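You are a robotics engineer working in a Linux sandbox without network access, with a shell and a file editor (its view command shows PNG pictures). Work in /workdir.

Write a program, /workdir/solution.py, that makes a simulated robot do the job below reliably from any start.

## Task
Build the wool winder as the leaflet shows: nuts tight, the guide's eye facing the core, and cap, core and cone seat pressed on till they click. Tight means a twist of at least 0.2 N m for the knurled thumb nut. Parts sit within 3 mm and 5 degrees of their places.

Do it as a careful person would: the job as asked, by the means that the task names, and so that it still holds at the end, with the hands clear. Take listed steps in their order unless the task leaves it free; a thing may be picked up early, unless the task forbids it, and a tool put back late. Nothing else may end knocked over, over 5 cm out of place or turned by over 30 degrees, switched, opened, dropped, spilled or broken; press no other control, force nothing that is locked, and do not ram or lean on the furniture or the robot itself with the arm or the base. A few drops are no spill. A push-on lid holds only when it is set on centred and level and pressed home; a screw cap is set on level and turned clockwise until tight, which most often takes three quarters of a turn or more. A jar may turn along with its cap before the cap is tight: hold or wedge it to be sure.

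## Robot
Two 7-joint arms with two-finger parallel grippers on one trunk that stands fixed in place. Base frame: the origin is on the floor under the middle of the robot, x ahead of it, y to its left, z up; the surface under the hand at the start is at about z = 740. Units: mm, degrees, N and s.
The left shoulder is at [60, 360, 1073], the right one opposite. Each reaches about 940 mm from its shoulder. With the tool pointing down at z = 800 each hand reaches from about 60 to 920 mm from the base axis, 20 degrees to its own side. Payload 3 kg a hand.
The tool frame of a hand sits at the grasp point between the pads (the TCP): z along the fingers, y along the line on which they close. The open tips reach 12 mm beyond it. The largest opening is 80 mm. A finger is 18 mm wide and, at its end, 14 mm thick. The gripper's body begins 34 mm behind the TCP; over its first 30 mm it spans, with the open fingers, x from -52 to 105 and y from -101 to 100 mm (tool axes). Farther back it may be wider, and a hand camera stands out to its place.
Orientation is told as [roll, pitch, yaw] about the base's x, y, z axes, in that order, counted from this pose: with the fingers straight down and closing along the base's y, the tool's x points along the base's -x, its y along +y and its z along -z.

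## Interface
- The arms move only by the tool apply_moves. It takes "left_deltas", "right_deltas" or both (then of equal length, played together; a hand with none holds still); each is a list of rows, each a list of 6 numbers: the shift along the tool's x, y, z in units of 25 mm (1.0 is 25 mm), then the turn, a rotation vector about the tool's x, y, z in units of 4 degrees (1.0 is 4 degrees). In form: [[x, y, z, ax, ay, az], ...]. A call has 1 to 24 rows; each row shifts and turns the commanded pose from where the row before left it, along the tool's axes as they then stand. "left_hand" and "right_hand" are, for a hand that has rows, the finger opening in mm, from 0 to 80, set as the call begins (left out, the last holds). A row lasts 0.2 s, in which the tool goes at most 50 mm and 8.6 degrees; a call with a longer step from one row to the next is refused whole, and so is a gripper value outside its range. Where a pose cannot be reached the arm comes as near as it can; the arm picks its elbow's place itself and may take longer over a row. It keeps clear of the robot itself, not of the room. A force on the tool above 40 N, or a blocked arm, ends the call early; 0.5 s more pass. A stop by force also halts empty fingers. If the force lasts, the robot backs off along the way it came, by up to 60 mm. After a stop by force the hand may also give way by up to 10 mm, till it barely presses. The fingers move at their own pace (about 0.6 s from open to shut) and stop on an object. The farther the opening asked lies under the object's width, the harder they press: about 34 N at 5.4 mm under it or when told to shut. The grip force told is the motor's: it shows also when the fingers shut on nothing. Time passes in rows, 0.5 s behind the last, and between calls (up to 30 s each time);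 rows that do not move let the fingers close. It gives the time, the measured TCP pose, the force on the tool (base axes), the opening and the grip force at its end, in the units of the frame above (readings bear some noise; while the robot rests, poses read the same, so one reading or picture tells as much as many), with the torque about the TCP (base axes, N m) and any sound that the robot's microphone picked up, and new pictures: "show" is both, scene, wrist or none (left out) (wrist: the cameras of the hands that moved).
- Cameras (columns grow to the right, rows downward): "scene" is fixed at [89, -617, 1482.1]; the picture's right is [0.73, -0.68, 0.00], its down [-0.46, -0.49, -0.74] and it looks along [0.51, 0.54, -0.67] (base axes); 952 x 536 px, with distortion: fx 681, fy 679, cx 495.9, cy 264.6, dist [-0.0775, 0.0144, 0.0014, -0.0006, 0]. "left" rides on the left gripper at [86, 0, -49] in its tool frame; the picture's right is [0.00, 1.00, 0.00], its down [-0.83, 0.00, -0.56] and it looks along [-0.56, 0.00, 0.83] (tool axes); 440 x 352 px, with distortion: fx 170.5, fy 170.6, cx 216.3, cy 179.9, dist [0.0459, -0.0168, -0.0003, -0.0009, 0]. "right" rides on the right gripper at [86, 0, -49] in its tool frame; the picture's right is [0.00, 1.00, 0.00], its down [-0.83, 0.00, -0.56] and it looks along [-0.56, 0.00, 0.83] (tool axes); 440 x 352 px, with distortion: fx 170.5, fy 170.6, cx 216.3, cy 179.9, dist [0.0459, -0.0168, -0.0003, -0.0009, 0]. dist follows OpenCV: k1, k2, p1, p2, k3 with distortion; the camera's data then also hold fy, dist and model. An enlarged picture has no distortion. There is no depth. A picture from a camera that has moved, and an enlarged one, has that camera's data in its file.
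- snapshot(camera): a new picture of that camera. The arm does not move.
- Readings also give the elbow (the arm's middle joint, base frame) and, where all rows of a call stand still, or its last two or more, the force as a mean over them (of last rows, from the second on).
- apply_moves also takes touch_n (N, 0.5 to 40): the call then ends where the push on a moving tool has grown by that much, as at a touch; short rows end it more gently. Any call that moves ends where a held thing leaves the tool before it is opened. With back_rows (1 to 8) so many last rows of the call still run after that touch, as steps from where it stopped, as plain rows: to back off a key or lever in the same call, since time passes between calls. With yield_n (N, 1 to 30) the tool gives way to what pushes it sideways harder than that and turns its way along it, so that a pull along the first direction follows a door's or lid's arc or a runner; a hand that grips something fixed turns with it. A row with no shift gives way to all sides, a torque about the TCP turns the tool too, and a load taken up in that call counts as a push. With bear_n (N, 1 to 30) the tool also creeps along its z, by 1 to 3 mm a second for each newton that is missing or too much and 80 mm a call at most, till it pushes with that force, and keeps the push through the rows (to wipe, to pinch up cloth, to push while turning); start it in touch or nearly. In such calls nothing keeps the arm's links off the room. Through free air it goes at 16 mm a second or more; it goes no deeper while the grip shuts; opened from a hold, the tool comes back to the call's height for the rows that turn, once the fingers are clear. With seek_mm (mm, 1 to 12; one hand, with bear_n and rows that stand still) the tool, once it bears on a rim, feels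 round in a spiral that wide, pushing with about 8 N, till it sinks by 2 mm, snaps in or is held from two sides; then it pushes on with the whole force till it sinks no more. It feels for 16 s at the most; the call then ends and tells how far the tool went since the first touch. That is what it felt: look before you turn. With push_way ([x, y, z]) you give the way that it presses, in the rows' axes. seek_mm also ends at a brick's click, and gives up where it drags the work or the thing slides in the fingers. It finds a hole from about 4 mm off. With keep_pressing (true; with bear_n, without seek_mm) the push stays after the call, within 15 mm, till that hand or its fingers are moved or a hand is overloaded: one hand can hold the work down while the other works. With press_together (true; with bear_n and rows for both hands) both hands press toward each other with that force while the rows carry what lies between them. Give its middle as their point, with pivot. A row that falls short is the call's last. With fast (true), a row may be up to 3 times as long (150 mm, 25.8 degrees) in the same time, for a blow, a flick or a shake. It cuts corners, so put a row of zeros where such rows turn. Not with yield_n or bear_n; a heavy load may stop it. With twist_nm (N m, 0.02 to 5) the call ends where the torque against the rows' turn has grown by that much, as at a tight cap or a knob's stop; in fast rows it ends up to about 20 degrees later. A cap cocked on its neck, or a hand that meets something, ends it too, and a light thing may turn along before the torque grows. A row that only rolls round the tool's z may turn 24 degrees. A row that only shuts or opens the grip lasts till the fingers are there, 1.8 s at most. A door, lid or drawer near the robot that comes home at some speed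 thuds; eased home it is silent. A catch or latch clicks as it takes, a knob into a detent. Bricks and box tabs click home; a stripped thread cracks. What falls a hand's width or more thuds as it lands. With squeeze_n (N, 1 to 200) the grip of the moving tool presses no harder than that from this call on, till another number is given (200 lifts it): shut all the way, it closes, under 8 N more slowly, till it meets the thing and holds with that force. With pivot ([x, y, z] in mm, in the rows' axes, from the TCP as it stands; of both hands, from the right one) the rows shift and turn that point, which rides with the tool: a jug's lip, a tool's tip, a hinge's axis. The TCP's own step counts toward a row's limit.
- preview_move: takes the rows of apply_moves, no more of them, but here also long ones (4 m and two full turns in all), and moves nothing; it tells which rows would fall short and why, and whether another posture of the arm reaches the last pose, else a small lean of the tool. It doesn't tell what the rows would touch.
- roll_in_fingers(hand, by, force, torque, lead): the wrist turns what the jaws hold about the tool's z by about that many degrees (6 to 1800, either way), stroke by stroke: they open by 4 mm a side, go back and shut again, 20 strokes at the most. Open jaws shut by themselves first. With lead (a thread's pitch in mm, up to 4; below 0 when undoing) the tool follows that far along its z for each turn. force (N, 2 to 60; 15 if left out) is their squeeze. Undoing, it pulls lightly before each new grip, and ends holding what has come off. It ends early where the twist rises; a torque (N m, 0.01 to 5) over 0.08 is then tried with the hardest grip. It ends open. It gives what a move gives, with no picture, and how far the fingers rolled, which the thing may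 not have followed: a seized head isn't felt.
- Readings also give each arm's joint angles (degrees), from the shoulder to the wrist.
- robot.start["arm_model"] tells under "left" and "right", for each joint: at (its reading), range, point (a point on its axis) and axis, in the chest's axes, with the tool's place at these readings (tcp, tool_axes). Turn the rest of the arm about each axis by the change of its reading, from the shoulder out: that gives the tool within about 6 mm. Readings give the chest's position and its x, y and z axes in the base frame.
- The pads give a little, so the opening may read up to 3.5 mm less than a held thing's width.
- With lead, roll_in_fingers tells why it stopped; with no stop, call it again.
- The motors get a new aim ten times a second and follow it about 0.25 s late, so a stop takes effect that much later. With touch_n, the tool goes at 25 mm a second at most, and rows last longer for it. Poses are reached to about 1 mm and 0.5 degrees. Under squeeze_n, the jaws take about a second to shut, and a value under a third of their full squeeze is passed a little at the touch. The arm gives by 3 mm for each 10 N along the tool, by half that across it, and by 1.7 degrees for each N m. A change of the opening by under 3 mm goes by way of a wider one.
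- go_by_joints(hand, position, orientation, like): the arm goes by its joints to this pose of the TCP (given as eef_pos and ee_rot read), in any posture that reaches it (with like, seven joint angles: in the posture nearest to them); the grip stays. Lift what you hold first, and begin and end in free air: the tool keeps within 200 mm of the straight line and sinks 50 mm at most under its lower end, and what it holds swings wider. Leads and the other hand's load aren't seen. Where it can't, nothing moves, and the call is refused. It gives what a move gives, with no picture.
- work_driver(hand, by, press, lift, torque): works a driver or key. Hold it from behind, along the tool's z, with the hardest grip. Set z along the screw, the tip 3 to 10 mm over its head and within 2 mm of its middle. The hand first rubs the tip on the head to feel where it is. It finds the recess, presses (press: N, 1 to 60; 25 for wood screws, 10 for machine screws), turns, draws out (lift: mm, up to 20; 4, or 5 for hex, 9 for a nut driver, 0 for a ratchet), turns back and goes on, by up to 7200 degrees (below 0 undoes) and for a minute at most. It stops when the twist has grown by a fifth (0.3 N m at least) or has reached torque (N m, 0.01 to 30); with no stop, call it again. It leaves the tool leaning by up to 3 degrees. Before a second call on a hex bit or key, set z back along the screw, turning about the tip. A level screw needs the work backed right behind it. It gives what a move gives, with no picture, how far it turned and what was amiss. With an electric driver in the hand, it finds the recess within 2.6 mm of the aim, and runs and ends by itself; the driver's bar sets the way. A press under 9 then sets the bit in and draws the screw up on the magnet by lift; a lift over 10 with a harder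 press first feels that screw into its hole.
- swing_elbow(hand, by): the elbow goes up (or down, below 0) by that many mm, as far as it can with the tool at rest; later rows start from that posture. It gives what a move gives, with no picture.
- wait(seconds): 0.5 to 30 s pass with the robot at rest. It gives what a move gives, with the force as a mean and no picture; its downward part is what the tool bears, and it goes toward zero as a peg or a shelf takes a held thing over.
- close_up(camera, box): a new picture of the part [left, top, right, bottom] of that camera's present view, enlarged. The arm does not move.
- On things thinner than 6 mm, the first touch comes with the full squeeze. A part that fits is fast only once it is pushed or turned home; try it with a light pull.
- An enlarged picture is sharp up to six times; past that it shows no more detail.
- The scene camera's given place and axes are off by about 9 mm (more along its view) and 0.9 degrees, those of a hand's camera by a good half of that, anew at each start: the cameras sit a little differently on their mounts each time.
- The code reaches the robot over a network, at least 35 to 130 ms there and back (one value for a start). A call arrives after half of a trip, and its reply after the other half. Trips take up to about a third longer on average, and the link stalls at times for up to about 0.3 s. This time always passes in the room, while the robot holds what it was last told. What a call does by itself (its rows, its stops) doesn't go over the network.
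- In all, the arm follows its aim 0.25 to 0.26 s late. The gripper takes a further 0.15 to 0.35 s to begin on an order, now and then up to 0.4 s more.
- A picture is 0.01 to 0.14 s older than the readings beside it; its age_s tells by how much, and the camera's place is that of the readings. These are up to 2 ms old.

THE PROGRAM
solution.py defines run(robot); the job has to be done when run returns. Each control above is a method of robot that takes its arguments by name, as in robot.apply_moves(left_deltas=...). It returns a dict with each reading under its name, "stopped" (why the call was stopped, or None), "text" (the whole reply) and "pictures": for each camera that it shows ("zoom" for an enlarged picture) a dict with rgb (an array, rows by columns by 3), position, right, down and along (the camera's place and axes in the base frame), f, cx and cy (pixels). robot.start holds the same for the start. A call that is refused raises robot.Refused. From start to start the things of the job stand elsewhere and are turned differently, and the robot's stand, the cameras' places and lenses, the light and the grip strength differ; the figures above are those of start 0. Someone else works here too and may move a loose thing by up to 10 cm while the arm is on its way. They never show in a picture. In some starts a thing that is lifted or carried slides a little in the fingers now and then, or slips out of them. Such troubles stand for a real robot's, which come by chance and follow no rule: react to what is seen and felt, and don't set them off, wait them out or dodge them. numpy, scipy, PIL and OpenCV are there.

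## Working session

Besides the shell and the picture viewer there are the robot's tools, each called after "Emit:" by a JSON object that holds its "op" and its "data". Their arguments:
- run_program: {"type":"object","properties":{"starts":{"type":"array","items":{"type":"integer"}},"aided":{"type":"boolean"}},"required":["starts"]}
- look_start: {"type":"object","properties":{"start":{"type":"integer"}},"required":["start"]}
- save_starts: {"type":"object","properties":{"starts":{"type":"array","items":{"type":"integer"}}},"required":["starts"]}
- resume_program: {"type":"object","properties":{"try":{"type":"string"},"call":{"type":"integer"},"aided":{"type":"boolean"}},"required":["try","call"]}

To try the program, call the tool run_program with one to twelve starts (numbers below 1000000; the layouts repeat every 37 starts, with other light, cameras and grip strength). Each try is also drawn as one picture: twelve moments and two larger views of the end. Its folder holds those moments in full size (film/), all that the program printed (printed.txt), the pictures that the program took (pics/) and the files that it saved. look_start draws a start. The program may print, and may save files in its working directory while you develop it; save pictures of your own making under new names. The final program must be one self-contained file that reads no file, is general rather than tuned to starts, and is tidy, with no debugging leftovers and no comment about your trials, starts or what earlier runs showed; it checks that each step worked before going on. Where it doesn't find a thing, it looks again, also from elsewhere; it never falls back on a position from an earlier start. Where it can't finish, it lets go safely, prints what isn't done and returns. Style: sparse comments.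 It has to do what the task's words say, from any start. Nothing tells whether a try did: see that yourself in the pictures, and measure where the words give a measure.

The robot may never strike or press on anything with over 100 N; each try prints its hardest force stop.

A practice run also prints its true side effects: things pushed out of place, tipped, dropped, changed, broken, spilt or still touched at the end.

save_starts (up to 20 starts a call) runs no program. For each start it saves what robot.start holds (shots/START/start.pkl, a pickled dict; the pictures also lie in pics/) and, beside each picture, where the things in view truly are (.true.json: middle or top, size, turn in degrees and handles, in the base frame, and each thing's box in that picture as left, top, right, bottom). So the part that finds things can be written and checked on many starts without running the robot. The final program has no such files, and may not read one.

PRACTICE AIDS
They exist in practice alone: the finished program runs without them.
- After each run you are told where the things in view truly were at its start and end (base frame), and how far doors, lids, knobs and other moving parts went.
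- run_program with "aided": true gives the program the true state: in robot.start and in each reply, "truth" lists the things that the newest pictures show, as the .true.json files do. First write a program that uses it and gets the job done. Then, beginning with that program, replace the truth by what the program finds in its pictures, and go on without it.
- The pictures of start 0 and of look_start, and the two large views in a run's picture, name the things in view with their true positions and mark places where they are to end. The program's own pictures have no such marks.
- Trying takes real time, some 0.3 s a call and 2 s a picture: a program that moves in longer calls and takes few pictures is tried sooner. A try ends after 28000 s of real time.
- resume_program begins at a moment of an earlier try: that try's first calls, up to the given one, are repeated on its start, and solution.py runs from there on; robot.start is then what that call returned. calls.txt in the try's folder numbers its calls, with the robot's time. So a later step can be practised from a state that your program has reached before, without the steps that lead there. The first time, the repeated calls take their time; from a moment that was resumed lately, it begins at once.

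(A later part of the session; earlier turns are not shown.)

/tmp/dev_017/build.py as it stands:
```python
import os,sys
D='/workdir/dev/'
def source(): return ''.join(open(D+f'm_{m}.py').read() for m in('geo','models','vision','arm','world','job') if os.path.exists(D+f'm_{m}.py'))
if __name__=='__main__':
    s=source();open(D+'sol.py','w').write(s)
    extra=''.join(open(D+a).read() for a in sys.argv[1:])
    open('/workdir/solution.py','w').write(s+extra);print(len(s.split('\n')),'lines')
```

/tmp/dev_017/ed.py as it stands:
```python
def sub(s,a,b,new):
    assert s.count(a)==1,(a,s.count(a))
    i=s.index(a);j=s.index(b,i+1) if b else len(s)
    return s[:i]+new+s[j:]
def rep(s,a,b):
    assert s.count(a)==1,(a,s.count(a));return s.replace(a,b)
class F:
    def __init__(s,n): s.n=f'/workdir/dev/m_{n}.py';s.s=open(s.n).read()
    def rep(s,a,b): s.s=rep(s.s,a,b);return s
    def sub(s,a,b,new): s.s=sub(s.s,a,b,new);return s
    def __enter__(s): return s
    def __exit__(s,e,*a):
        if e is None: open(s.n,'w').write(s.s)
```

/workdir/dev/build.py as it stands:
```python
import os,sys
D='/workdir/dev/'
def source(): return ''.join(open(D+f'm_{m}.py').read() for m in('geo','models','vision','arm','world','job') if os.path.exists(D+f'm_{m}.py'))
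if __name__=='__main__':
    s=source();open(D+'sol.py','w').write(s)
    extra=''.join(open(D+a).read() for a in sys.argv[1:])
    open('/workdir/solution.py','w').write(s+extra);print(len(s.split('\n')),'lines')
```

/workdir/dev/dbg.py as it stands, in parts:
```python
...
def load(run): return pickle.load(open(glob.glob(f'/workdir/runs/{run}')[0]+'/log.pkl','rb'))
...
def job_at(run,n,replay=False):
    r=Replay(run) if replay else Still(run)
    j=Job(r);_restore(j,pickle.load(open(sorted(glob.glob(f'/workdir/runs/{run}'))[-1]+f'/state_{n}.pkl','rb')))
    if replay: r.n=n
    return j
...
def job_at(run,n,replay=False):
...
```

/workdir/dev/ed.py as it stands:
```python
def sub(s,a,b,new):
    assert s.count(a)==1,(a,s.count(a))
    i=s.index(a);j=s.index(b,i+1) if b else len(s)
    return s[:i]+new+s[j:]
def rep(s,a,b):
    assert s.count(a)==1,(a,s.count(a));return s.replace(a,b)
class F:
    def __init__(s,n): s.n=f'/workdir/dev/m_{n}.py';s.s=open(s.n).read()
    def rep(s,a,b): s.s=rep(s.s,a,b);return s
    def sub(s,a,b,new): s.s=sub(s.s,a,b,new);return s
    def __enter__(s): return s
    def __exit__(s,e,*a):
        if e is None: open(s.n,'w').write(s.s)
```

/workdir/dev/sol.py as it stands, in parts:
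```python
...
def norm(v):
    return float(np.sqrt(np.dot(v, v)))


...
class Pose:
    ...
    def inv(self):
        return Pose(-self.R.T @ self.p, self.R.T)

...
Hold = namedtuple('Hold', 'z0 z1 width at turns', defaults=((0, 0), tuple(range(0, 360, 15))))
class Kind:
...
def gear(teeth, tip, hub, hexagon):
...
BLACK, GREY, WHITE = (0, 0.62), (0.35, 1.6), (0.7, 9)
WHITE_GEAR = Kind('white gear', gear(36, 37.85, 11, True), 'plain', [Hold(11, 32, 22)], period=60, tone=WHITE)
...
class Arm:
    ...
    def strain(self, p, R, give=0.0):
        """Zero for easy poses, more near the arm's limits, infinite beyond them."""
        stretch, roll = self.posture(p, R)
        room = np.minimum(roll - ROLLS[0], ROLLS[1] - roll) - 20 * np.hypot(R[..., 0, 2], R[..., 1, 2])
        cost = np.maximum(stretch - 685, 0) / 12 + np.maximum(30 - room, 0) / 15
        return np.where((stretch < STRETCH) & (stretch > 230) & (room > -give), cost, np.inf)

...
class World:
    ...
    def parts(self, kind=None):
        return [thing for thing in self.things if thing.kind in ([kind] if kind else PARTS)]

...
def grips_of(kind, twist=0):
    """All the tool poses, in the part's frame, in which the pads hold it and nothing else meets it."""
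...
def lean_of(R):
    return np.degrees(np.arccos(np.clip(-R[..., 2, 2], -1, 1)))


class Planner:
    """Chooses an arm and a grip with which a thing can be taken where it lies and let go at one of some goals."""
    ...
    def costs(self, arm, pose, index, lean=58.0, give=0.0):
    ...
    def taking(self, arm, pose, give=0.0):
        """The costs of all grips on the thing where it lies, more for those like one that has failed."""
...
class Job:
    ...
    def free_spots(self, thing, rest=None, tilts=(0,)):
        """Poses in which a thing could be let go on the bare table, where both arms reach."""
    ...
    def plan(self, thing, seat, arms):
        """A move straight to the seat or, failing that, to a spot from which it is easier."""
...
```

```bash
cd /workdir/dev; sed -n 1,340p m_world.py
```

```text
# ---------------------------------------------------------------- the table

NUDGES = 0.7 * (np.indices((7, 7, 7)).reshape(3, -1).T - 3)


class Thing:
    def __init__(self, kind, pose):
        self.kind, self.pose, self.seat, self.taken_from = kind, pose, None, None
        self.scores, self.blob, self.views, self.hinders = {kind: 0.0}, None, [], None

    @property
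    def centre(self):
        return self.pose(self.kind.middle)

    @property
    def corners(self):
        return self.pose(self.kind.corners)

    def overlaps(self, other):
        inner = other.pose(0.7 * (other.kind.cloud[::7] - other.kind.middle) + other.kind.middle)
        return self.kind.shape.distance(self.pose.inv(inner)).min() < 0

    def accounts_for(self, other):
        colour = other.kind.colours[0]
        return (self.overlaps(other) and (colour == 'plain' or not self.seat)
                or colour in self.kind.colours + self.kind.trim
                and other.blob.view.silhouette(self.kind.shape, self.pose)[other.blob.mask].mean() > 0.6)


class Grid:
    CORNER, EXTENT = np.array([100.0, -950.0]), np.array([1200.0, 1900.0])

    def __init__(self, cell):
        self.cell, self.size = cell, (self.EXTENT / cell).astype(int)

    def cells(self, points):
        index = np.clip(((points[..., :2] - self.CORNER) / self.cell + 0.5).astype(int), 0, self.size - 1)
        return index[..., 0], index[..., 1]

    def spots(self, index):
        return self.CORNER + np.asarray(index) * self.cell


class Terrain(Grid):
    """The height of whatever stands on each spot of the table, widened a little and a lot."""

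    def __init__(self, things):
        super().__init__(1.5)
        heights = np.full(self.size, TABLE, np.float32)
        for thing in things:
            points = thing.pose(thing.kind.cloud)
            np.maximum.at(heights, self.cells(points), points[:, 2].astype(np.float32))
        self.near = cv2.dilate(heights, disc_of(2))
        self.wide = cv2.dilate(self.near, disc_of(8))

    def broad(self):
        """The heights without pins and other thin things."""
        return cv2.morphologyEx(cv2.morphologyEx(self.near, cv2.MORPH_CLOSE, disc_of(2)), cv2.MORPH_OPEN, disc_of(6))

    def room(self, points, level=TABLE):
        """How far these points are from whatever stands higher than a level."""
        free = (self.near < level + 1).view(np.uint8)
        return cv2.distanceTransform(free, cv2.DIST_L2, 3)[self.cells(points)] * self.cell

    def gap(self, points, wide=False):
        return (points[..., 2] - (self.wide if wide else self.near)[self.cells(points)]).min(-1)


class Plan(Grid):
    """Pictures laid together on a level plane."""

    def __init__(self, views, height, mask_of):
        super().__init__(3.5)
        points = at_height(self.spots(np.indices(self.size).reshape(2, -1).T), TABLE + height)
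        total, count = np.zeros((2, *self.size), np.float32)
        for view in views:
            pixels = view.project(points).reshape(*self.size, 2).astype(np.float32)
            shown = ~view.silhouette(*view.hand)
            total += cv2.remap((mask_of(view) & shown).astype(np.float32), pixels, None, cv2.INTER_LINEAR)
            count += cv2.remap(shown.astype(np.float32), pixels, None, cv2.INTER_LINEAR)
        self.share = total / np.maximum(count, 0.01)

    def outline(self):
        solid = cv2.morphologyEx((self.share > 0.4).astype(np.uint8), cv2.MORPH_OPEN, disc_of(3))
        contour = max(cv2.findContours(solid, cv2.RETR_EXTERNAL, cv2.CHAIN_APPROX_SIMPLE)[0], key=cv2.contourArea)
        return self.spots(cv2.convexHull(contour)[:, 0, ::-1])

    def match(self, inner, outer, yaws):
        """The pose on the table at which one rectangle is filled best, and a wider one around it least."""
        half, best = int(np.linalg.norm(outer, axis=1).max() / self.cell) + 1, []
        spots = (np.indices((2 * half + 1,) * 2).transpose(1, 2, 0) - half) * self.cell
        for yaw in yaws:
            local = spots @ rot_z(yaw)[:2, :2]
            body, rim = (((local > box[0]) & (local < box[2])).all(-1) for box in (inner, outer))
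            rim &= ~body
            score = cv2.filter2D(self.share, -1, body / body.sum() - rim / rim.sum())
            best.append((score.max(), yaw, self.spots(np.unravel_index(score.argmax(), score.shape))))
        score, yaw, spot = max(best, key=by_first)
        return Pose([*spot, TABLE], rot_z(yaw)) if score > 0.45 else None


def find_plate(views, kind, outline, top, mask_of, lift=0.0):
    """The two poses, end for end, of a flat oblong thing."""
    middle = np.r_[outline.mean(0), -lift]
    inner = outline - middle[:2]
    pose = Plan(views, top + lift, mask_of).match(inner, inner + 12 * np.sign(inner), range(0, 180, 5))
    if pose is None:
        raise Trouble(f'the {kind.name} is not in sight')
    return [pose @ Pose(R=rot_z(a)) @ Pose(-middle) for a in (0, 180)]


def best_views(views, kind, pose, count=4):
    corners, middle = pose(kind.corners[::3]), pose(kind.middle)
    merits = [(view.shows(corners) and view.sees(corners), view.scale(middle), view) for view in views]
    return [view for share, scale, view in sorted(merits, key=lambda m: -m[0] ** 3 * m[1]) if share > 0.3][:count]


def settle(views, kind, pose, radius=8.0, reaches=(3, 1.6, 0.9, 0.6)):
    """Fits a thing that rests on a level surface; gives how well it fits, and the pose."""
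    views = best_views(views, kind, pose)
    if not views:
        return 0.0, pose
    upright = angle_between(pose.axis, UP) < 3
    if upright and kind.round:
        poses = spins(kind, pose, 2.0)
    else:
        poses = [pose.turned(UP * a, pose(kind.middle)) for a in np.arange(-4, 5) * 50 / max(kind.radius, 25)]
    lean = 0.01 if upright else 2.0
    pose = refine(views, kind, snap(views[0], kind, poses, radius), (3, 3, 0.15, lean, lean, 3), reaches=reaches)
    return support(views, kind, pose), pose


def meeting_point(views, pixels):
    """The point nearest to the rays through these pixels."""
    across = [np.eye(3) - np.outer(d, d) for d in (unit(view.rays(at)) for view, at in zip(views, pixels))]
    return np.linalg.solve(sum(across), sum(A @ view.pose.p for A, view in zip(across, views)))


def fill_with_cover(signs, pose):
    """Moves the cover's face over the pixels that speak for it (1) and off those that speak against it (-1)."""
    outline = at_height(COVER_OUTLINE, 3) - COVER.middle
    face, wider = patch(*outline[[0, 1, 3, 2]], 8), outline + np.sign(outline) * [5, 5, 0]
    rim = np.vstack([np.linspace(a, b, int(norm(b - a) / 6)) for a, b in zip(wider, np.roll(wider, 1, 0))])
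    centre, random = pose(COVER.middle), np.random.default_rng(0)
    mean, spread = np.zeros(6), np.diag([15, 15, 20, 22, 10, 8]) ** 2
    for _ in range(16):
        x = random.multivariate_normal(mean, spread, 400)
        R = pose.R @ Rotation.from_rotvec(x[:, 3:], degrees=True).as_matrix()
        points, score = np.r_[face, rim] @ R.transpose(0, 2, 1) + centre + x[:, None, :3], 0
        for view, sign in signs.items():
            seen = cv2.remap(sign, np.float32(view.project(points)), None, cv2.INTER_LINEAR)
            score += seen[:, :len(face)].mean(1) - 0.6 * np.maximum(seen[:, len(face):], 0).mean(1)
        best = x[score.argsort()[-50:]]
        mean, spread = best.mean(0), 0.3 * spread + 0.7 * np.cov(best.T)
    return pose.turned(pose.R @ mean[3:], centre).shifted(mean[:3])


def fit_cover(views, pose):
    """The better of the cover's two fits, end for end; only its small hole tells them apart."""
    ends = [refine(views, COVER, end, (4, 4, 4, 5, 5, 5), reaches=WIDE)
            for end in (pose, pose.turned(pose.axis * 180, pose(COVER.middle)))]
    return max(((support(views, COVER, end), end) for end in ends), key=by_first)


def orientations(kind):
    count = 160 if kind.round else 90
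    z = 1 - (2 * np.arange(count) + 1) / count
    a = np.arange(count) * np.pi * (3 - np.sqrt(5))
    axes = np.r_[[UP], np.c_[np.sqrt(1 - z * z) * np.cos(a), np.sqrt(1 - z * z) * np.sin(a), z], [-UP]]
    turns = [0] if kind.round else range(0, kind.period, 24)
    return [swing(UP, axis) @ rot_z(t) for axis in axes if axis[2] > -0.1 or not kind.flips for t in turns]


def lying(kind, step):
    """The ways to lie on a flat surface, turned about the upright in steps where that makes a difference."""
    return [rot_z(a) @ R for R in kind.rests for a in range(0, 360, step)
            if not (a and kind.round and abs(R[2, 2]) > 0.99)]


def fit_freely(blobs, kind):
    """Fits a thing that may lie in any way to its patches in pictures from different sides."""
    eyes, views = [blob.view for blob in blobs], list(dict.fromkeys(blob.view for blob in blobs))
    centre = meeting_point(eyes, [blob.centre for blob in blobs])

    def sunk(pose):
        return max(TABLE - 1.5 - pose(kind.corners)[:, 2].min(), 0)

    def overlap(pose):
        return np.mean([blob.overlap(kind, pose) for blob in blobs]) - sunk(pose) / 100

    def centred(pose):
        shown = [blob.shown(kind, pose) for blob in blobs]
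        if all(mask.any() for mask in shown):
            pose = pose.shifted(centre - meeting_point(eyes, [centre_of(mask) for mask in shown]))
        return overlap(pose), pose

    def best(turns, count):
        poses = [Pose(centre - R @ kind.mass, R) for R in turns]
        for keep in (8, 3, 1):
            poses = [pose for _, pose in sorted(map(centred, poses), key=by_first)[-keep * count:]]
        return poses

    def sharpest(turns, count):
        options = []
        for _, pose in (centred(Pose(centre - R @ kind.mass, R)) for R in turns):
            scores = np.mean([Edges(view, kind.shape, pose).support(NUDGES) for view in views], 0)
            options.append((scores.max() + overlap(pose), pose.shifted(NUDGES[scores.argmax()])))
        return [pose for _, pose in sorted(options, key=by_first)[-count:]]

    def climbed(pose):
        top = overlap(pose)
        for step, way in itertools.product((4, 3, 3, 2, 1.5, 1), np.r_[np.eye(6), -np.eye(6)]):
            trial = pose.turned(2 * step * pose.R @ way[3:], pose(kind.mass)).shifted(step * way[:3])
            top, pose = max((top, pose), (overlap(trial), trial), key=by_first)
        return pose

    def fitted(pose):
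        pose = snap(views[0], kind, spins(kind, pose, 3.0) if kind.round else [pose], 4.0, views[0].pose.R.T[:2])
        pose = refine(views, kind, pose, (4, 4, 4, 10, 10, 10), reaches=WIDE)
        fit = support(views, kind, pose) - sunk(pose) / 10
        return fit + 0.7 * overlap(pose), fit, pose

    starts = best(orientations(kind), 6) + best(lying(kind, 12), 4)
    starts += sharpest(lying(kind, 10), 4) if kind in ROUND_PLAIN else []
    starts += best([R for R in kind.rests if kind.round and abs(R[2, 2]) > 0.99], 2)
    found = max(map(fitted, starts), key=by_first)
    if found[1] < 0.6 * kind.clarity:
        found = max(found, *(fitted(climbed(pose)) for pose in starts), key=by_first)
    for _ in range(2 * (kind is GUIDE)):
        pose = found[2]
        twins = [pose.turned(pose.R[:, 0] * a, pose(GUIDE.mass)) @ Pose(R=rot_z(b)) for a in (0, 180) for b in (0, 90)]
        found = max(found, *map(fitted, twins), *(fitted(climbed(twin)) for twin in twins), key=by_first)
    return found[1:]


class World:
    """The two arms and what they have seen."""

    def __init__(self, robot):
        self.robot, self.arms = robot, [Arm(robot, 'left'), Arm(robot, 'right')]
        self.things, self.base, self.table, self.rack, self.surveyed = [], None, None, None, False
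        self.misses, self.phantoms = [], []

    def other(self, arm):
        return self.arms[arm is self.arms[0]]

    def parts(self, kind=None):
        return [thing for thing in self.things if thing.kind in ([kind] if kind else PARTS)]

    def terrain(self, *without):
        held = [arm.load for arm in self.arms]
        return Terrain([thing for thing in self.things if thing not in held and thing not in without])

    def tops(self):
        """What a part may come to lie on."""
        return self.terrain(*self.parts(LEAFLET), *self.parts(WALL))

    # moving

    def route(self, arm, goal, opening):
        """A path over and around the things on the table; a load is kept low."""
        terrain, cloud = self.terrain(), hand_cloud(max(opening, arm.width))
        if arm.load:
            cloud = np.r_[cloud, arm.grip(arm.load.kind.cloud)]
        line, R = stacked(arm.glide(arm.aim, goal))
        span = (line[-1] - line[0]) * [1, 1, 0]
        t, near = np.linspace(0, 1, len(line)), norm(span) < 25 and len(line) < 12
        clouds, options = (cloud if near else thinned(cloud, 11)) @ R.transpose(0, 2, 1), []
        clouds = np.concatenate([clouds, arm.wrist(line, R) - line[:, None]], 1)
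        for bow, skew in [(0, 1)] + list(itertools.product((-0.4, -0.2, 0.2, 0.4), (0.6, 1, 1.7))) * (norm(span) > 70):
            p = line + np.outer(np.sin(np.pi * t ** skew) * bow, np.cross(span, UP))
            z = p[:, 2] - terrain.gap(clouds + p[:, None], not near) + (3 if near else 14 if arm.load else 22)
            if not arm.load or near:
                z = np.maximum(z, np.maximum(p[:, 2], TABLE + 145 * (norm(span) > 70)))
            z = np.r_[line[0, 2], ndimage.maximum_filter1d(z, 1 if near else 7), line[-1, 2]]
            p[:, 2] = np.minimum(np.maximum.accumulate(z), np.maximum.accumulate(z[::-1])[::-1])[1:-1]
            length = np.linalg.norm(np.diff(p, axis=0), axis=1).sum()
            beyond = np.isinf(arm.strain(p, R)).sum() + (p[:, 0] < 260).sum()
            options.append((length * (1 + (p[:, 2].mean() - TABLE) / 60) + 300 * abs(bow) + 2000 * beyond, p))
        p = min(options, key=by_first)[1]
        if p[:, 2].max() > TABLE + 480:
            raise Trouble('there is no clear way')
        path = [Pose(*pose) for pose in zip(p, R)]
        return path[:1] * int(p[0, 2] > line[0, 2] + 4) + path + path[-1:] * int(p[-1, 2] > line[-1, 2] + 4) + [goal]

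    def travel(self, arm, goal, opening=None, alone=True):
        if alone:
            self.park(self.other(arm))
        path = self.route(arm, goal, arm.width if opening is None else opening)
        if not arm.go(path, opening, mm=32 if arm.load else 48):
            raise Blocked(f'the {arm.side} arm did not get through')

    def park(self, arm):
        if norm(arm.pose.p - arm.park.p) > 40:
            self.travel(arm, arm.park, alone=False)
            if arm.wound and not arm.load:
                note('unwind', arm.side, arm.joints)
                arm.unwind()

    def vantage(self, arms, centre, distance, seen_from=(), pitches=(0, 20, -18), facing=None, thing=None):
        """An arm and a pose for it whose camera sees a point, from a new side."""
        terrain, cloud, options = self.terrain(), thinned(hand_cloud(80), 11), []
        for arm, yaw, pitch, far in itertools.product(arms, range(0, 360, 20), pitches, (1, 1.35, 1.8)):
            R = pointing_down(centre, yaw, pitch).R
            sight = R @ LENS.axis
            tool = Pose(centre - sight * distance * far - R @ LENS.p, R)
            cost = arm.strain(tool.p, R) + 4 * (far - 1) + 0.3 * (pitch != pitches[0]) + arm.effort(tool)
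            if np.isfinite(cost) and terrain.gap(np.r_[tool(cloud), arm.wrist(tool.p, R)], True) > 10:
                cost += sum(max(55 - angle_between(sight, centre - view.pose.p), 0) / 5 for view in seen_from)
                cost += 0 if facing is None else abs(wrap(yaw - facing)) / 12
                if thing:
                    cost += 6 * (1 - self.openness(thing, tool(LENS.p)))
                else:
                    cost += 4 * (terrain.gap(centre - np.outer(np.arange(40, distance, 3), sight)) < 0)
                options.append((cost, arm, tool))
        if not options:
            raise Trouble('no camera can get there')
        return min(options, key=by_first)[1:]

    def visit(self, centre, distance, radius, arms=None, **options):
        arm, tool = self.vantage(arms or [arm for arm in self.arms if not arm.load], centre, distance, **options)
        self.travel(arm, tool, 80)
        return arm.look(centre[None], radius)

    # looking

    def blockers(self, thing, eye, without=()):
        """The shapes and poses of the things that may hide a thing from an eye."""
        others = [other for other in self.things if other.kind.colours and other is not thing and other not in without]
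        centres, radii = np.array([other.centre for other in others]), [other.kind.radius for other in others]
        ray = thing.centre + np.outer(np.linspace(0, 1, 25), eye - thing.centre)
        near = np.linalg.norm(ray[:, None] - centres, axis=2).min(0) - radii < thing.kind.radius
        return [(other.kind.shape, other.pose) for other in itertools.compress(others, near)]

    def shade(self, views, thing, without=()):
        for view in views:
            view.blockers = [view.hand] + self.blockers(thing, view.pose.p, without)
```

```bash
cd /workdir/dev; sed -n 340,670p m_world.py
```

```text
            view.blockers = [view.hand] + self.blockers(thing, view.pose.p, without)
        return views

    def openness(self, thing, eye):
        """The share of a thing's edges that no other thing hides from an eye."""
        points = thing.pose(thing.kind.shape.edges(thing.pose.inv(eye))[0][::4])
        hidden = [shape.hides(pose.inv(points), pose.inv(eye)) for shape, pose in self.blockers(thing, eye)]
        return 1 - np.any(hidden, 0).mean()

    def overview(self, attempt):
        """Pictures of the whole table, from other places at each attempt."""
        views, shift = [], ((0, 0), (70, -70), (-50, 60), (130, 20), (0, -140))[attempt % 5]
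        for arm in self.arms:
            pictures = []
            for x, z, pitch, lefts in ((500, 1130, 24, (10, 218)), (600, 1080, 0, (20, 200))):
                tool = pointing_down([0, 0, 0], 0, pitch)
                tool = tool.shifted([x + shift[0], (290 + shift[1]) * arm.sign, z] - tool(LENS.p))
                self.travel(arm, tool, 80, alone=False)
                pictures += [arm.picture((left, 60, left + 220, 236)) for left in lefts]
            if arm.base is None:
                arm.camera.balance(pictures)
            self.park(arm)
            views += pictures
        return views

    def calibrate(self, arm, views, base):
        """Fits the place of the hand's camera, and the base's, to pictures of the base from several sides."""
        outline = base(at_height(BASE_OUTLINE, PLATE))
        views = [view for view in views if view.camera is arm.camera]
        for u, yaw in ((20, 60), (60, -20), (120, -100), (50, -170)):
            centre = base([90 + arm.sign * (u - 90), -20, PLATE])
            views.append(self.visit(centre, 235, 135, [arm], pitches=(8, 0, 20), facing=arm.sign * yaw))
        used = [view for view in views if view.shows(np.r_[outline, [base.p]]) > 0.3]

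        def fit(views, shape, reaches, x=None):
            def place(x):
                arm.camera.mount = x[:7]
                for view in views:
                    view.update()
                return base.turned(x[10:]).shifted(x[7:10])

            x = adjust(views, shape, place, (8, 8, 8, 1, 1, 1, 0.3, 20, 20, 0.2, 0.02, 0.02, 3), reaches, x)
            return x, place(x)

        bare = [view.showing(view.mask('table')) for view in used]
        x, _ = fit(bare, Shape().outline(BASE_OUTLINE, PLATE / 2, 60), (24, 16, 10, 6, 4))
        _, arm.base = fit(used, BASE.shape, (5, 3.5, 2.5, 1.6, 1.1, 0.8, 0.6), x)
        for view in views:
            view.update()
        if support(used, BASE, arm.base) < 0.45:
            raise Trouble(f'the {arm.side} camera does not make out the base')
        return views

    def find_base(self, views):
        ends = find_plate(views, BASE, BASE_OUTLINE, PLATE, lambda view: view.mask('blue'))
        blue, label = Plan(views, PLATE, lambda view: view.mask('blue')), patch(*at_height(LABEL, 0)[[0, 1, 3, 2]], 3)
        self.base = Thing(BASE, min(ends, key=lambda pose: blue.share[blue.cells(pose(label))].mean()))

    def find_leaflet(self, views):
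        self.table = Plan(views, 0, lambda view: view.mask('table')).outline()
        leaflet = Plan(views, 0, lambda view: ~view.mask('table')).match(
            rectangle(-210, 210, 0, 25), rectangle(-235, 235, -18, 10), np.arange(-111, -68, 3))
        if leaflet is None:
            raise Trouble('the leaflet is not in sight')
        self.things = [self.base, Thing(LEAFLET, leaflet), Thing(WALL, leaflet)]

    def find_holders(self, views):
        """The cover on its stand and the guide in its rack."""
        ends = find_plate(views, RACK, rectangle(-30, 30, -20, 147), 7, lambda view: view.mask('wood', 'yellow'))
        self.rack = Thing(RACK, max((settle(views, RACK, pose) for pose in ends), key=by_first)[1])
        guides = [self.rack.pose @ Pose([0, 0, 8], rot_z(a)) for a in (0, 90)]
        guide = Thing(GUIDE, max(guides, key=lambda pose: support(views, GUIDE, pose)))
        ends = find_plate(views, COVER, COVER_OUTLINE, 6, lambda view: view.mask('plain') & ~self.covered(view)[0], 14.0)
        cover = max((settle(views, COVER, pose) for pose in ends), key=by_first)[1]
        self.things += [self.rack, guide, Thing(STAND, cover.raised(-14)), Thing(COVER, cover)]

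    def find_cover(self, views, effort):
        """Looks for the cover, which may lie on other things and lean."""
        signs, fits = {}, []
        for view in views:
            (known, outside), (_, tone, bluish) = self.covered(view), view.sorted
            white = view.mask('plain') & (tone > 0.8) & ~bluish & ~outside
            signs[view] = np.float32(np.where(white, 1 - 0.6 * known, -1) * ~view.silhouette(*view.hand))
        for lift in (0, 25, 50):
            with contextlib.suppress(Trouble):
                start = find_plate(views, COVER, COVER_OUTLINE, 6, lambda view: signs[view] > 0, lift)[0]
                near = best_views(self.shade(views, Thing(COVER, start)), COVER, start)
                pose = fill_with_cover({view: signs[view] for view in near}, start) if near else start
                fits.append((*fit_cover(near, pose), near))
        fit, pose, near = max(fits, key=lambda entry: entry[0], default=(0, None, None))
        note('cover', [round(float(f[0]), 2) for f in fits], pose and pose(COVER.middle), pose and pose.axis)
        if fit > 0.55 - 0.04 * effort:
            self.things.append(Thing(COVER, pose))
            self.things[-1].views = near

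    def covered(self, view, *without):
        """The pixels that known things account for, and those off the table."""
        known = cv2.dilate(view.silhouette(*view.hand).view(np.uint8), disc_of(view.focal / 55)).view(bool)
        for thing in self.things:
            kind = thing.kind
            if kind.colours and thing not in without and view.shows(thing.corners, -150):
                grow = disc_of(1 + min(view.scale(thing.centre), 8) * (6 if kind is LEAFLET else 1.5))
                parts = [(FITTINGS, ['plain'])] * (kind is BASE) + [(kind.shape, kind.colours + kind.trim)]
                for shape, colours in parts:
                    grown = cv2.dilate(view.silhouette(shape, thing.pose).view(np.uint8), grow)
                    known |= grown.view(bool) & (view.mask(*colours) | view.sorted[2] & view.mask('plain') & (kind is BASE))
        top = np.zeros((240, 380), np.uint8)
        grid = Grid(5.0)
        cv2.fillConvexPoly(top, np.array(grid.cells(self.table)).T[:, ::-1].astype(np.int32), 1)
        spots = view.on_level(np.indices(view.size[::-1]).transpose(1, 2, 0)[..., ::-1], TABLE)
        return known, cv2.erode(top, disc_of(1))[grid.cells(spots)] == 0

    def blobs(self, view, kind, known, outside, whole=False):
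        mask, tone = view.mask(*kind.colours, *kind.trim * whole) & ~known & ~outside, view.sorted[1]
        mask &= (tone > 0.7 * kind.tone[0]) & (tone < 1.25 * kind.tone[1])
        scale = view.scale(view.on_level(view.size / 2, TABLE))
        solid = cv2.morphologyEx(mask.view(np.uint8), cv2.MORPH_OPEN, disc_of(max(1, 0.6 * scale)))
        solid = cv2.morphologyEx(solid, cv2.MORPH_CLOSE, disc_of(2.5 * scale))
        telling = ~known & ~outside & ~view.mask(*kind.trim * (not whole))
        for contour in cv2.findContours(solid, cv2.RETR_EXTERNAL, cv2.CHAIN_APPROX_SIMPLE)[0]:
            area = cv2.contourArea(contour) / view.scale(view.on_level(contour[:, 0].mean(0), TABLE + 15)) ** 2
            if 0.12 * kind.areas[0] < area < 1.8 * kind.areas[1]:
                yield Blob(view, cv2.drawContours(np.zeros_like(solid), [contour], 0, 1, -1).view(bool), telling)

    def level(self, point, margin=0.0):
        for thing, outline, height in ((self.base, BASE_OUTLINE, PLATE), (self.rack, RACK.corners[:4, :2], 7)):
            q = thing.pose.inv(point)[:2]
            if ((q > outline[0] - margin) & (q < outline[2] + margin)).all():
                return TABLE + height
        return TABLE

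    def lies_plainly(self, thing):
        """Whether a thing's height and lean go without saying."""
        low = thing.corners[:, 2].min() < TABLE + 2 and self.level(thing.centre, thing.kind.radius + 5) == TABLE
        return bool(thing.seat) or abs(thing.pose.axis[2]) > 0.998 and (low and thing.kind.round
                                                                        or thing.kind in (COVER, GUIDE))

    def levels(self, blob, terrain):
        """The heights on which a patch's part may lie: the plain one, then those of things close behind it."""
        levels = [self.level(blob.view.on_level(blob.centre, TABLE + 20))]
        ray = np.array([blob.view.on_level(blob.centre, TABLE + z) for z in range(20, 130, 3)])
        tops = terrain.broad[terrain.cells(ray)]
        for top in np.sort(tops[abs(ray[:, 2] - tops - 20) < 20]):
            levels += [top] * int(top > levels[-1] + 8)
        return levels

    @staticmethod
    def guesses(blob, kind, tumbled, level):
        """The ways for a part of this kind to make a patch, with how well they cover it."""
        options = []
        for R in kind.rests if tumbled or kind is CRANK else kind.rests[:1]:
            yaws = [0] if kind.round and abs(R[2, 2]) > 0.99 else range(0, 360, 24)
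            poses = [blob.place(kind, Pose(R=rot_z(yaw)) @ kind.resting(R, level)) for yaw in yaws]
            options.append(max(((blob.overlap(kind, pose), pose) for pose in poses), key=by_first))
        options = options[:1] + sorted(options[1:], key=by_first)[-3:]
        top = max(options, key=by_first)[0]
        return [(overlap, pose, blob, kind) for overlap, pose in options if overlap > 0.75 * top]

    def sightings(self, views, kinds, tumbled):
        """Parts of these kinds that the views may show, the likeliest first."""
        terrain, guesses, found = self.tops(), [], []
        for view in views:
            known, outside = self.covered(view)
            for kind in kinds:
                for blob in self.blobs(view, kind, known, outside):
                    for level in self.levels(blob, terrain)[:3 if tumbled else 1]:
                        guesses += self.guesses(blob, kind, tumbled, level)
        tried = []
        for overlap, pose, blob, kind in sorted(guesses, key=lambda guess: -guess[0] * guess[2].view.shows(
                guess[1](guess[3].corners))):
            thing = Thing(kind, pose)
            if overlap < 0.25 or any(other.kind is kind and norm(other.centre - thing.centre) < 7
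                                     and angle_between(other.pose.axis, pose.axis) < 25 for other in tried):
                continue
            tried.append(Thing(kind, pose))
            near = best_views(self.shade(views, thing), kind, pose)
            if near and (kind.trim or overlap > 0.85
                         or support(near[:1], kind, snap(near[0], kind, [pose], 5.0)) > 0.15):
                fit, thing.pose = settle(near, kind, pose, 6.0, (1.6, 0.9))
                thing.scores[kind] = (fit + blob.overlap(kind, thing.pose) / 2) * blob.fits_tone(kind)
                thing.blob = blob
                found.append(thing)
        return sorted(found, key=lambda thing: -thing.scores[thing.kind] + 0.05 * (thing.pose.axis[2] < 0.9))

    def admit(self, sightings, least):
        """Adds the sightings that nothing else accounts for; look-alikes keep a score for each kind."""
        new = []
        for thing in [thing for thing in sightings if thing not in self.things]:
            kind, score = thing.kind, thing.scores[thing.kind]
            clash = [other for other in self.parts() + self.phantoms
                     if norm(other.centre - thing.centre) < 130 and other.accounts_for(thing)]
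            if not clash and score > least and self.lacks(kind):
                new.append(thing)
                self.things.append(thing)
                thing.scores = {**dict.fromkeys(alikes(kind), 0.0), kind: score}
            for other in clash:
                if other in new and kind in other.scores:
                    other.scores[kind] = max(other.scores[kind], score)
        return new

    def identify(self, views, tumbled=True, effort=0):
        """Adds the missing parts that the views show, and takes a closer look at the doubtful ones."""
        if self.lacks(COVER):
            self.find_cover(views, effort)
        for coloured, least in ((True, 0.3), (False, 0.5)):
            kinds = [kind for kind in PARTS
                     if (kind.colours[0] != 'plain') == coloured and kind is not COVER and self.lacks(kind)]
            sightings = self.sightings(views, kinds, tumbled) if kinds else []
            for _ in range(3):
                for thing in self.admit(sightings, least - 0.03 * effort):
                    clear = not tumbled or self.lies_plainly(thing) and thing.scores[thing.kind] > 0.9
                    if (thing.kind is CRANK or not clear) and not self.study(thing):
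                        self.things.remove(thing)
                        self.phantoms.append(thing)

    def lacks(self, kind):
        return sum(len(self.parts(other)) - other.count for other in alikes(kind)) < 0

    def survey(self, attempt=0):
        views = self.overview(attempt)
        self.find_base(views)
        self.find_leaflet(views)
        views = [view for arm in self.arms for view in self.calibrate(arm, views, self.base.pose)]
        self.find_leaflet(views)
        self.base.pose = self.arms[0].base
        self.find_holders(views)
        self.identify(views, tumbled=False)
        self.surveyed = True
        return views

    def search(self, kind, effort=0, near=None):
        """Looks for a missing part: where it was last, then all over the table."""
        views, self.phantoms = [], []
        note('search', kind.name, effort)
        if near is not None and self.level(near, 25) == TABLE + PLATE:
            self.comb(kind, np.clip(self.base.pose.inv(near)[0], -30, 210))
        for distance in (230, 330) * (near is not None):
            if self.lacks(kind):
                views.append(self.visit(np.r_[near[:2], TABLE], distance, 0.62 * distance, seen_from=views,
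                                        pitches=(20, 0, -18)))
                self.identify(views)
        if self.lacks(kind):
            self.identify(self.overview(effort + 1), effort=effort)
        for u in (-30, 80, 190) * (effort % 2):
            self.comb(kind, u)

    def comb(self, kind, u):
        """Looks by edges alone for a part on a stretch of the winder, where its colour may not set it off."""
        if not self.lacks(kind) or kind not in ROUND_PLAIN:
            return
        centre, terrain, views, options = self.base.pose([u, -25, 35]), self.tops(), [], []
        for _ in range(3):
            views.append(self.visit(centre, 200, 85, seen_from=views, pitches=(15, 0, 30)))
        tile = np.indices((30, 30)).reshape(2, -1).T - 15
        for offset in itertools.product((-45, -15, 15, 45), repeat=2):
            spots = centre + at_height(tile + offset, 0) @ self.base.pose.R.T
            spots[:, 2] = terrain.broad[terrain.cells(spots)]
            middle = np.median(spots, 0)
            for pose in (kind.resting(R, 0) for R in lying(kind, 10)):
                pose = pose.shifted(middle - pose(kind.middle) * [1, 1, 0])
                scores = sum(Edges(view, kind.shape, pose).support(spots - middle) for view in views)
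                options.append((scores.max(), pose.shifted(spots[scores.argmax()] - middle)))
        fits = []
        for _, pose in sorted(options, key=by_first)[-25:]:
            thing = Thing(kind, pose)
            if not any(other.overlaps(thing) for other in self.parts() + [self.base]):
                pose = refine(self.shade(views, thing), kind, pose, (1, 1, 1, 2, 2, 5))
                fits.append((np.median([support([view], kind, pose) for view in views]), pose))
        fit, pose = max(fits, key=by_first, default=(0, None))
        note('comb', kind.name, fit, pose and pose(kind.middle), pose and pose.axis, [v.scale(centre) for v in views])
        if fit > 0.47:
            self.things.append(Thing(kind, pose))
            self.things[-1].views = views

    def examine(self, view, thing):
        """Checks in a close picture what a thing is and where it lies."""
        views, fits = self.shade([view] + thing.views, thing), []
        if thing.views and thing.kind is COVER:
            fits.append((*fit_cover(views[:2], thing.pose), COVER))
        elif thing.views:
            pose = refine(views, thing.kind, thing.pose, (1, 1, 1, 2, 2, 2))
            fits.append((support([view], thing.kind, pose), pose, thing.kind))
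        else:
            for kind in alikes(thing.kind) if len(thing.scores) > 1 else [thing.kind]:
                pose = thing.pose.raised((thing.kind.height - kind.height) * min(thing.pose.axis[2], 0))
                fits.append((*settle(views, kind, pose, 10.0), kind))
        fit, pose, kind = max(fits, key=lambda entry: entry[0] / entry[2].clarity)
        note('examine', thing.kind.name, [(k.name, round(float(f), 2)) for f, _, k in fits], pose.p - thing.pose.p)
        if fit < 0.38 * kind.clarity or norm((pose.p - thing.pose.p)[:2]) > 5 and kind.round:
            return False
        thing.kind, thing.pose, thing.scores = kind, pose, {kind: 2.0}
        return True

    def patches(self, view, thing):
        """The patch that a thing makes in a picture, without and with its trim."""
        found, kind = [], thing.kind
        for whole in {False, kind is CRANK}:
            blobs = [(norm(blob.centre - view.project(thing.centre)) / view.scale(thing.centre), blob)
                     for blob in self.blobs(view, kind, *self.covered(view, thing), whole)]
            found += [blob for off, blob in sorted(blobs, key=by_first)[:1] if off < kind.radius + 15]
        return found

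    def study(self, thing):
        """Works out from several sides how a thing lies."""
        views, last, fits = [], [], [(0.0, None, None, None)]
        kinds = alikes(thing.kind) if thing.scores[thing.kind] < 2 else [thing.kind]
        while thing.kind is not COVER and len(views) < 4 and max(fits, key=by_first)[0] < 0.52:
            views.append(self.visit(thing.centre, 130 + thing.kind.radius, thing.kind.radius + 30, seen_from=views))
            blobs = self.patches(self.shade(views, thing)[-1], thing)
            for kind in kinds if blobs and last else ():
                fit, pose = fit_freely(last + blobs, kind)
                fits.append((fit / kind.clarity, pose, kind, [last[0].view, views[-1]]))
            last = blobs or last
        fit, pose, kind, views = max(fits, key=by_first)
        note('study', [(k.name, round(float(f), 2)) for f, _, k, _ in fits[1:]], pose and pose(kind.middle), pose and pose.axis)
        if fit < 0.42 or kind in ROUND_PLAIN and any(other.overlaps(Thing(kind, pose))
                                                     for other in self.parts() if other is not thing):
            return False
        if not kind.period:
            pose = pose @ Pose(R=rot_z(heading(pose.R[2])))
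        thing.kind, thing.pose, thing.scores, thing.views = kind, pose, {kind: 2.0}, views
        return True
```

```bash
cd /workdir/dev; export OMP_NUM_THREADS=1 OPENBLAS_NUM_THREADS=1; cat tr.sh; head -70 ../runs/027_start83/notes.txt | cut -c1-220; ls ../runs/027_start83 | head -40
```

```text
#!/bin/bash
# tr.sh run [max]: the troubles of a run in short
grep -E "DROP|TROUBLE|search|study|comb|drag|set down|meeting|settled" /workdir/runs/$1/notes.txt | grep -v purpose | sed -E 's/ \(\(left.*//; s/TROUBLE Trouble//; s/ [0-9]+s\]/]/; s/ +/ /g; s/\((thumb nut|tension disc|axle cap|spacer|tension spring|crank|core|platter|yarn guide|cone seat|yellow gear) (-?[0-9.]+)\)/\2/g; s/(\.[0-9])[0-9]/\1/g; s/clock.*//' | awk '{k=$0; sub(/^\[[0-9]+\] /,"",k); if (k ~ /^search/) {printf "s%s ", $NF} else print $0}' | cut -c1-140 | head -${2:-30}
[35 48s] study ((crank 0.65)) [ 490.96 -204.33  762.37] [0.25 0.3  0.92]
[35 48s] == fit white gear
[37 55s] examine white gear ((white gear 0.8)) [-0.29 -0.61  0.5 ]
[37 55s] grasp right white gear tcp in part [ 0.  0. 33.] lean 0.0 roll (465.55 -84.45) q7 -53.8
[41 61s]   shut 21.4 error [-0.18 -0.28  0.09] force [0.3 0.2 0.3]
[44 64s] DROP white gear [549.14 124.05 787.91] [-23.19 -72.41  47.65]
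[44 64s] TROUBLE Slipped('dropped on purpose') ((left [ 429.9  479.5 1029.3] None) (right [549.2 124.  799. ] None))
[44 64s] search white gear 0
[51 75s] study ((white gear 0.62)) [506.96 121.46 769.53] [-0.22  0.01  0.98]
[51 75s] == fit white gear
[53 78s] examine white gear ((white gear 0.76)) [-0.88  0.22  0.09]
[53 78s] grasp left white gear tcp in part [ 0.  0. 33.] lean 12.69 roll (393.07 -50.99) q7 -15.4
[56 82s]   shut 20.7 error [ 0.29 -0.3  -0.16] force [ 0.3  0.  -0.4]
[58 85s]   load (0.17 0.11 0.31) [ 7.09 -0.07 14.22] [ 0.09 -0.1  -0.31]
[58 85s]   base shift True [-0.43  0.86  0.  ]
[61 88s] TROUBLE Slipped('the white gear left the fingers') ((left [622.7  94.9 871.8] None) (right [ 428.3 -480.4 1030. ] None))
[61 88s] search white gear 0
[69 96s] study ((white gear 0.59)) [740.35 158.26 760.9 ] [ 0.35 -0.67 -0.66]
[69 96s] == fit white gear
[69 96s] TROUBLE Trouble('the white gear could not be taken') ((left [764.7 106.5 858.2] None) (right [ 428.3 -480.4 1030. ] None))
[69 96s] search white gear 0
[79 118s] study ((white gear 0.43) (white gear 0.42) (white gear 0.39)) [740.55 157.59 761.01] [ 0.34 -0.67 -0.66]
[79 118s] == fit white gear
[79 118s] TROUBLE Trouble('the white gear could not be taken') ((left [761.  192.4 847.3] None) (right [ 428.3 -480.4 1030. ] None))
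[79 118s] search white gear 0
[107 172s] study ((white gear 0.36) (white gear 0.33) (white gear 0.45)) [741.15 156.65 760.8 ] [ 0.35 -0.67 -0.66]
[107 172s] == fit white gear
[107 172s] TROUBLE Trouble('the white gear could not be taken') ((left [747.6 201.  847.2] None) (right [ 429.7 -477.5 1029.9] None))
[107 172s] search white gear 0
[118 198s] study ((white gear 0.46) (white gear 0.42) (white gear 0.4)) [737.87 161.45 763.82] [ 0.21 -0.7  -0.68]
[118 198s] == fit white gear
[118 198s] TROUBLE Trouble('the white gear could not be taken') ((left [746.3 161.  855. ] None) (right [ 429.7 -477.5 1029.9] None))
[118 198s] search white gear 0
[130 228s] study ((white gear 0.43) (white gear 0.5) (white gear 0.32)) [741.96 157.61 758.59] [ 0.34 -0.68 -0.65]
[131 232s] == fit white gear
[131 232s] TROUBLE Trouble('the white gear could not be taken') ((left [ 429.9  480.6 1028.8] None) (right [ 430.9 -481.7 1030. ] None))
[131 232s] search white gear 0
[141 254s] study ((white gear 0.45) (white gear 0.43) (white gear 0.28)) [740.41 158.08 761.2 ] [ 0.34 -0.67 -0.66]
[141 254s] == fit white gear
[141 254s] TROUBLE Trouble('the white gear could not be taken') ((left [758.  199.6 844.7] None) (right [ 430.9 -481.7 1030. ] None))
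[141 254s] search white gear 0
[152 279s] study ((white gear 0.47) (white gear 0.45) (white gear 0.42)) [737.36 161.37 763.14] [ 0.2  -0.66 -0.73]
[152 279s] == fit white gear
[152 279s] TROUBLE Trouble('the white gear could not be taken') ((left [746.7 162.2 856.2] None) (right [ 430.9 -481.7 1030. ] None))
[152 279s] search white gear 0
[159 296s] unwind left (-141.2 41.9 126.2 148.7 -36.4 64.3 11.2)
[162 305s] study ((white gear 0.47) (white gear 0.53)) [741.93 157.58 758.95] [ 0.34 -0.68 -0.65]
[162 305s] == fit white gear
[162 305s] TROUBLE Trouble('the white gear could not be taken') ((left [ 429.9  479.7 1029.6] None) (right [721.6 122.6 846.2] None))
[162 305s] search white gear 0
[177 346s] study ((white gear 0.38) (white gear 0.37) (white gear 0.33)) [741.49 162.02 762.79] [ 0.48 -0.58 -0.66]
calls.txt
film
film.png
log.pkl
notes.txt
pics
printed.txt
solution.py
state_107.pkl
state_118.pkl
state_131.pkl
state_141.pkl
state_152.pkl
state_162.pkl
state_191.pkl
state_35.pkl
state_44.pkl
state_51.pkl
state_61.pkl
state_69.pkl
state_79.pkl
```

```bash
cd /workdir/dev; export OMP_NUM_THREADS=1 OPENBLAS_NUM_THREADS=1; python build.py hook.py >/dev/null; cat > d83.py <<'E'
from dbg import *
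j=job_at('027_start83',69);w=j.world
t=[x for x in w.parts(WHITE_GEAR)][0]
print(t.centre,t.pose.axis,[ (x.kind.name,x.centre) for x in w.things if norm(x.centre-t.centre)<200])
print([R[2] for R in WHITE_GEAR.rests])
g=grips_of(WHITE_GEAR)
print(len(g.p))
u=np.unique(np.c_[lean_of(g.R),g.p[:,2],np.hypot(*g.p[:,:2].T)].round(0),axis=0)
for l in np.unique(u[:,0]): print(l,[tuple(x[1:].astype(int).tolist()) for x in u[u[:,0]==l]])
others=[o for o in w.parts() if o is not t and norm(o.centre-t.centre)<400]
for wo in ([],others):
  P=Planner(w,t,wo)
  for a in w.arms:
    R=t.pose.R@g.R
    c0=P.costs(a,t.pose,slice(None))[0];c=P.taking(a,t.pose)[0]
    print(a.side,(lean_of(R)<58).sum(),np.isfinite(a.strain(t.pose(g.p),R)[lean_of(R)<58]).sum(),np.isfinite(c0).sum(),np.isfinite(c).sum(),c.min())
E
python d83.py
```

```text
Traceback (most recent call last):
  File "/workdir/dev/d83.py", line 3, in <module>
    t=[x for x in w.parts(WHITE_GEAR)][0]
      ~~~~~~~~~~~~~~~~~~~~~~~~~~~~~~~~^^^
IndexError: list index out of range
```

```bash
cd /workdir/dev; export OMP_NUM_THREADS=1 OPENBLAS_NUM_THREADS=1; sed -i "s/'027_start83',69/'027_start83',79/" d83.py; ls ../runs/027_start83/state*; python - <<'E'
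import pickle
for n in (69,79,107):
    st=pickle.load(open(f'/workdir/runs/027_start83/state_{n}.pkl','rb'));print(n,[t[0] for t in st['things']])
E
```

```text
../runs/027_start83/state_107.pkl
../runs/027_start83/state_118.pkl
../runs/027_start83/state_131.pkl
../runs/027_start83/state_141.pkl
../runs/027_start83/state_152.pkl
../runs/027_start83/state_162.pkl
../runs/027_start83/state_191.pkl
../runs/027_start83/state_35.pkl
../runs/027_start83/state_44.pkl
../runs/027_start83/state_51.pkl
../runs/027_start83/state_61.pkl
../runs/027_start83/state_69.pkl
../runs/027_start83/state_79.pkl
69 ['base', 'leaflet', 'wall', 'rack', 'yarn guide', 'stand', 'gear cover', 'core', 'crank', 'orange gear', 'yellow gear', 'tension disc', 'cone seat', 'tension disc', 'spacer', 'spacer', 'platter', 'thumb nut', 'axle cap', 'thumb nut', 'thumb nut', 'tension spring']
79 ['base', 'leaflet', 'wall', 'rack', 'yarn guide', 'stand', 'gear cover', 'core', 'crank', 'orange gear', 'yellow gear', 'tension disc', 'cone seat', 'tension disc', 'spacer', 'spacer', 'platter', 'thumb nut', 'axle cap', 'thumb nut', 'thumb nut', 'tension spring']
107 ['base', 'leaflet', 'wall', 'rack', 'yarn guide', 'stand', 'gear cover', 'core', 'crank', 'orange gear', 'yellow gear', 'tension disc', 'cone seat', 'tension disc', 'spacer', 'spacer', 'platter', 'thumb nut', 'axle cap', 'thumb nut', 'thumb nut', 'tension spring']
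```

```bash
cd /workdir/dev; export OMP_NUM_THREADS=1 OPENBLAS_NUM_THREADS=1; sed -i "s/^t=\[x for.*/R=swing(UP,unit(np.array([.35,-.67,-.66])));t=Thing(WHITE_GEAR,Pose([740.35,158.26,760.9]-R@WHITE_GEAR.middle,R));w.things.append(t);t.scores={WHITE_GEAR:2}/" d83.py; python d83.py; ls ../runs/027_start83/pics | head -50 | tr '\n' ' '
```

```text
[740.35 158.26 760.9 ] [ 0.35 -0.67 -0.66] [('stand', array([741.18, 318.53, 746.93])), ('gear cover', array([741.36, 322.48, 756.93])), ('spacer', array([877.78, 226.71, 752.5 ])), ('thumb nut', array([716.66, 147.26, 748.03])), ('thumb nut', array([743.64,  13.46, 748.03])), ('white gear', array([740.35, 158.26, 760.9 ]))]
[array([0., 0., 1.]), array([1., 0., 0.]), array([ 0.79,  0.  , -0.61]), array([ 0.,  0., -1.])]
6384
0.0 [(24, 0), (27, 0), (30, 0), (33, 0), (36, 0), (39, 0)]
8.0 [(27, 0), (30, 0), (33, 0), (36, 0), (39, 0)]
16.0 [(27, 0), (30, 0), (33, 0), (36, 0), (39, 0)]
24.0 [(27, 0), (27, 4), (27, 7), (30, 0), (30, 4), (30, 7), (33, 0), (33, 4), (33, 7), (36, 0), (36, 4), (36, 7), (39, 0)]
32.0 [(27, 0), (27, 4), (27, 7), (27, 10), (30, 0), (30, 4), (30, 7), (30, 10), (33, 0), (33, 4), (33, 7), (33, 10), (36, 0), (36, 4), (36, 7), (39, 0)]
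40.0 [(27, 0), (27, 4), (27, 7), (27, 10), (30, 0), (30, 4), (30, 7), (30, 10), (33, 0), (33, 4), (33, 7), (33, 10), (36, 0), (36, 4), (36, 7), (39, 0), (39, 4)]
48.0 [(27, 0), (27, 4), (27, 7), (27, 10), (30, 0), (30, 4), (30, 7), (30, 10), (33, 0), (33, 4), (33, 7), (33, 10), (36, 0), (36, 4), (36, 7), (39, 4)]
56.0 [(27, 0), (27, 4), (27, 7), (27, 10), (30, 0), (30, 4), (30, 7), (30, 10), (33, 0), (33, 4), (33, 7), (36, 0), (36, 4), (36, 7), (39, 4)]
65.0 [(27, 0), (27, 4), (27, 7), (27, 10), (30, 0), (30, 4), (30, 7), (30, 10), (33, 0), (33, 4), (33, 7), (36, 0), (36, 4), (36, 7)]
75.0 [(24, 4), (24, 7), (24, 10), (27, 0), (27, 4), (27, 7), (27, 10), (30, 0), (30, 4), (30, 7), (30, 10), (33, 0), (33, 4), (33, 7), (36, 0), (36, 4), (36, 7)]
90.0 [(24, 7), (24, 10), (27, 7), (27, 10), (30, 7), (30, 10), (33, 7), (33, 10), (36, 0), (36, 4), (36, 7), (36, 10)]
left 212 24 0 0 inf
right 212 24 0 0 inf
left 212 24 1 1 7.563040244959486
right 212 24 0 0 inf
000_left.json 000_left.png 000_right.json 000_right.png 000_scene.json 000_scene.png 002_zoom.json 002_zoom.png 003_zoom.json 003_zoom.png 005_zoom.json 005_zoom.png 006_zoom.json 006_zoom.png 010_zoom.json 010_zoom.png 011_zoom.json 011_zoom.png 013_zoom.json 013_zoom.png 014_zoom.json 014_zoom.png 018_zoom.json 018_zoom.png 021_zoom.json 021_zoom.png 023_zoom.json 023_zoom.png 026_zoom.json 026_zoom.png 030_zoom.json 030_zoom.png 033_zoom.json 033_zoom.png 035_zoom.json 035_zoom.png 038_zoom.json 038_zoom.png 040_zoom.json 040_zoom.png 043_zoom.json 043_zoom.png 046_zoom.json 046_zoom.png 057_zoom.json 057_zoom.png 059_zoom.json 059_zoom.png 063_zoom.json 063_zoom.png 
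```

```bash
cd /workdir/dev; export OMP_NUM_THREADS=1 OPENBLAS_NUM_THREADS=1; mkdir -p bak027; cp m_*.py bak027/; python - <<'E'
from ed import F
with F('models') as f:
    f.rep("WHITE_GEAR = Kind('white gear', gear(36, 37.85, 11, True), 'plain', [Hold(11, 32, 22)], period=60, tone=WHITE)",
          "WHITE_GEAR = Kind('white gear', gear(36, 37.85, 11, True), 'plain', [Hold(11, 32, 22), Hold(0, 10, 75.5)], period=60,\n                  tone=WHITE)")
with F('job') as f:
    f.rep("world, spots = self.world, self.free_spots(thing)\n        others", "world, spots = self.world, self.free_spots(thing) + self.free_spots(thing, thing.pose.R)\n        others")
E
python build.py hook.py; cat >> d83.py <<'E'
import time
t0=time.time()
m=j.plan(t,j.seats[0],w.arms)
print(time.time()-t0,m and (m.arm.side,m.width,m.grip.inv.p,lean_of((t.pose@m.grip.inv).R),m.then and (m.then.grip.inv.p,m.then.width),m.goal and m.goal.axis))
E
python d83.py | tail -6
```

```text
2399 lines
180.0 [(-6, 0), (-4, 0), (-2, 0), (0, 0), (2, 0), (4, 0), (6, 0), (8, 0), (10, 0), (12, 0)]
left 3362 1592 398 398 0.055966338126411636
right 3362 343 23 23 3.1369507857660963
left 3362 1592 481 481 0.055966338126411636
right 3362 343 23 23 3.1369507857660963
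0.8332514762878418 ('left', np.float64(75.5), array([0., 0., 0.]), np.float64(4.258297024980452), (array([ 0.,  0., 27.]), np.float64(22.0)), None)
```

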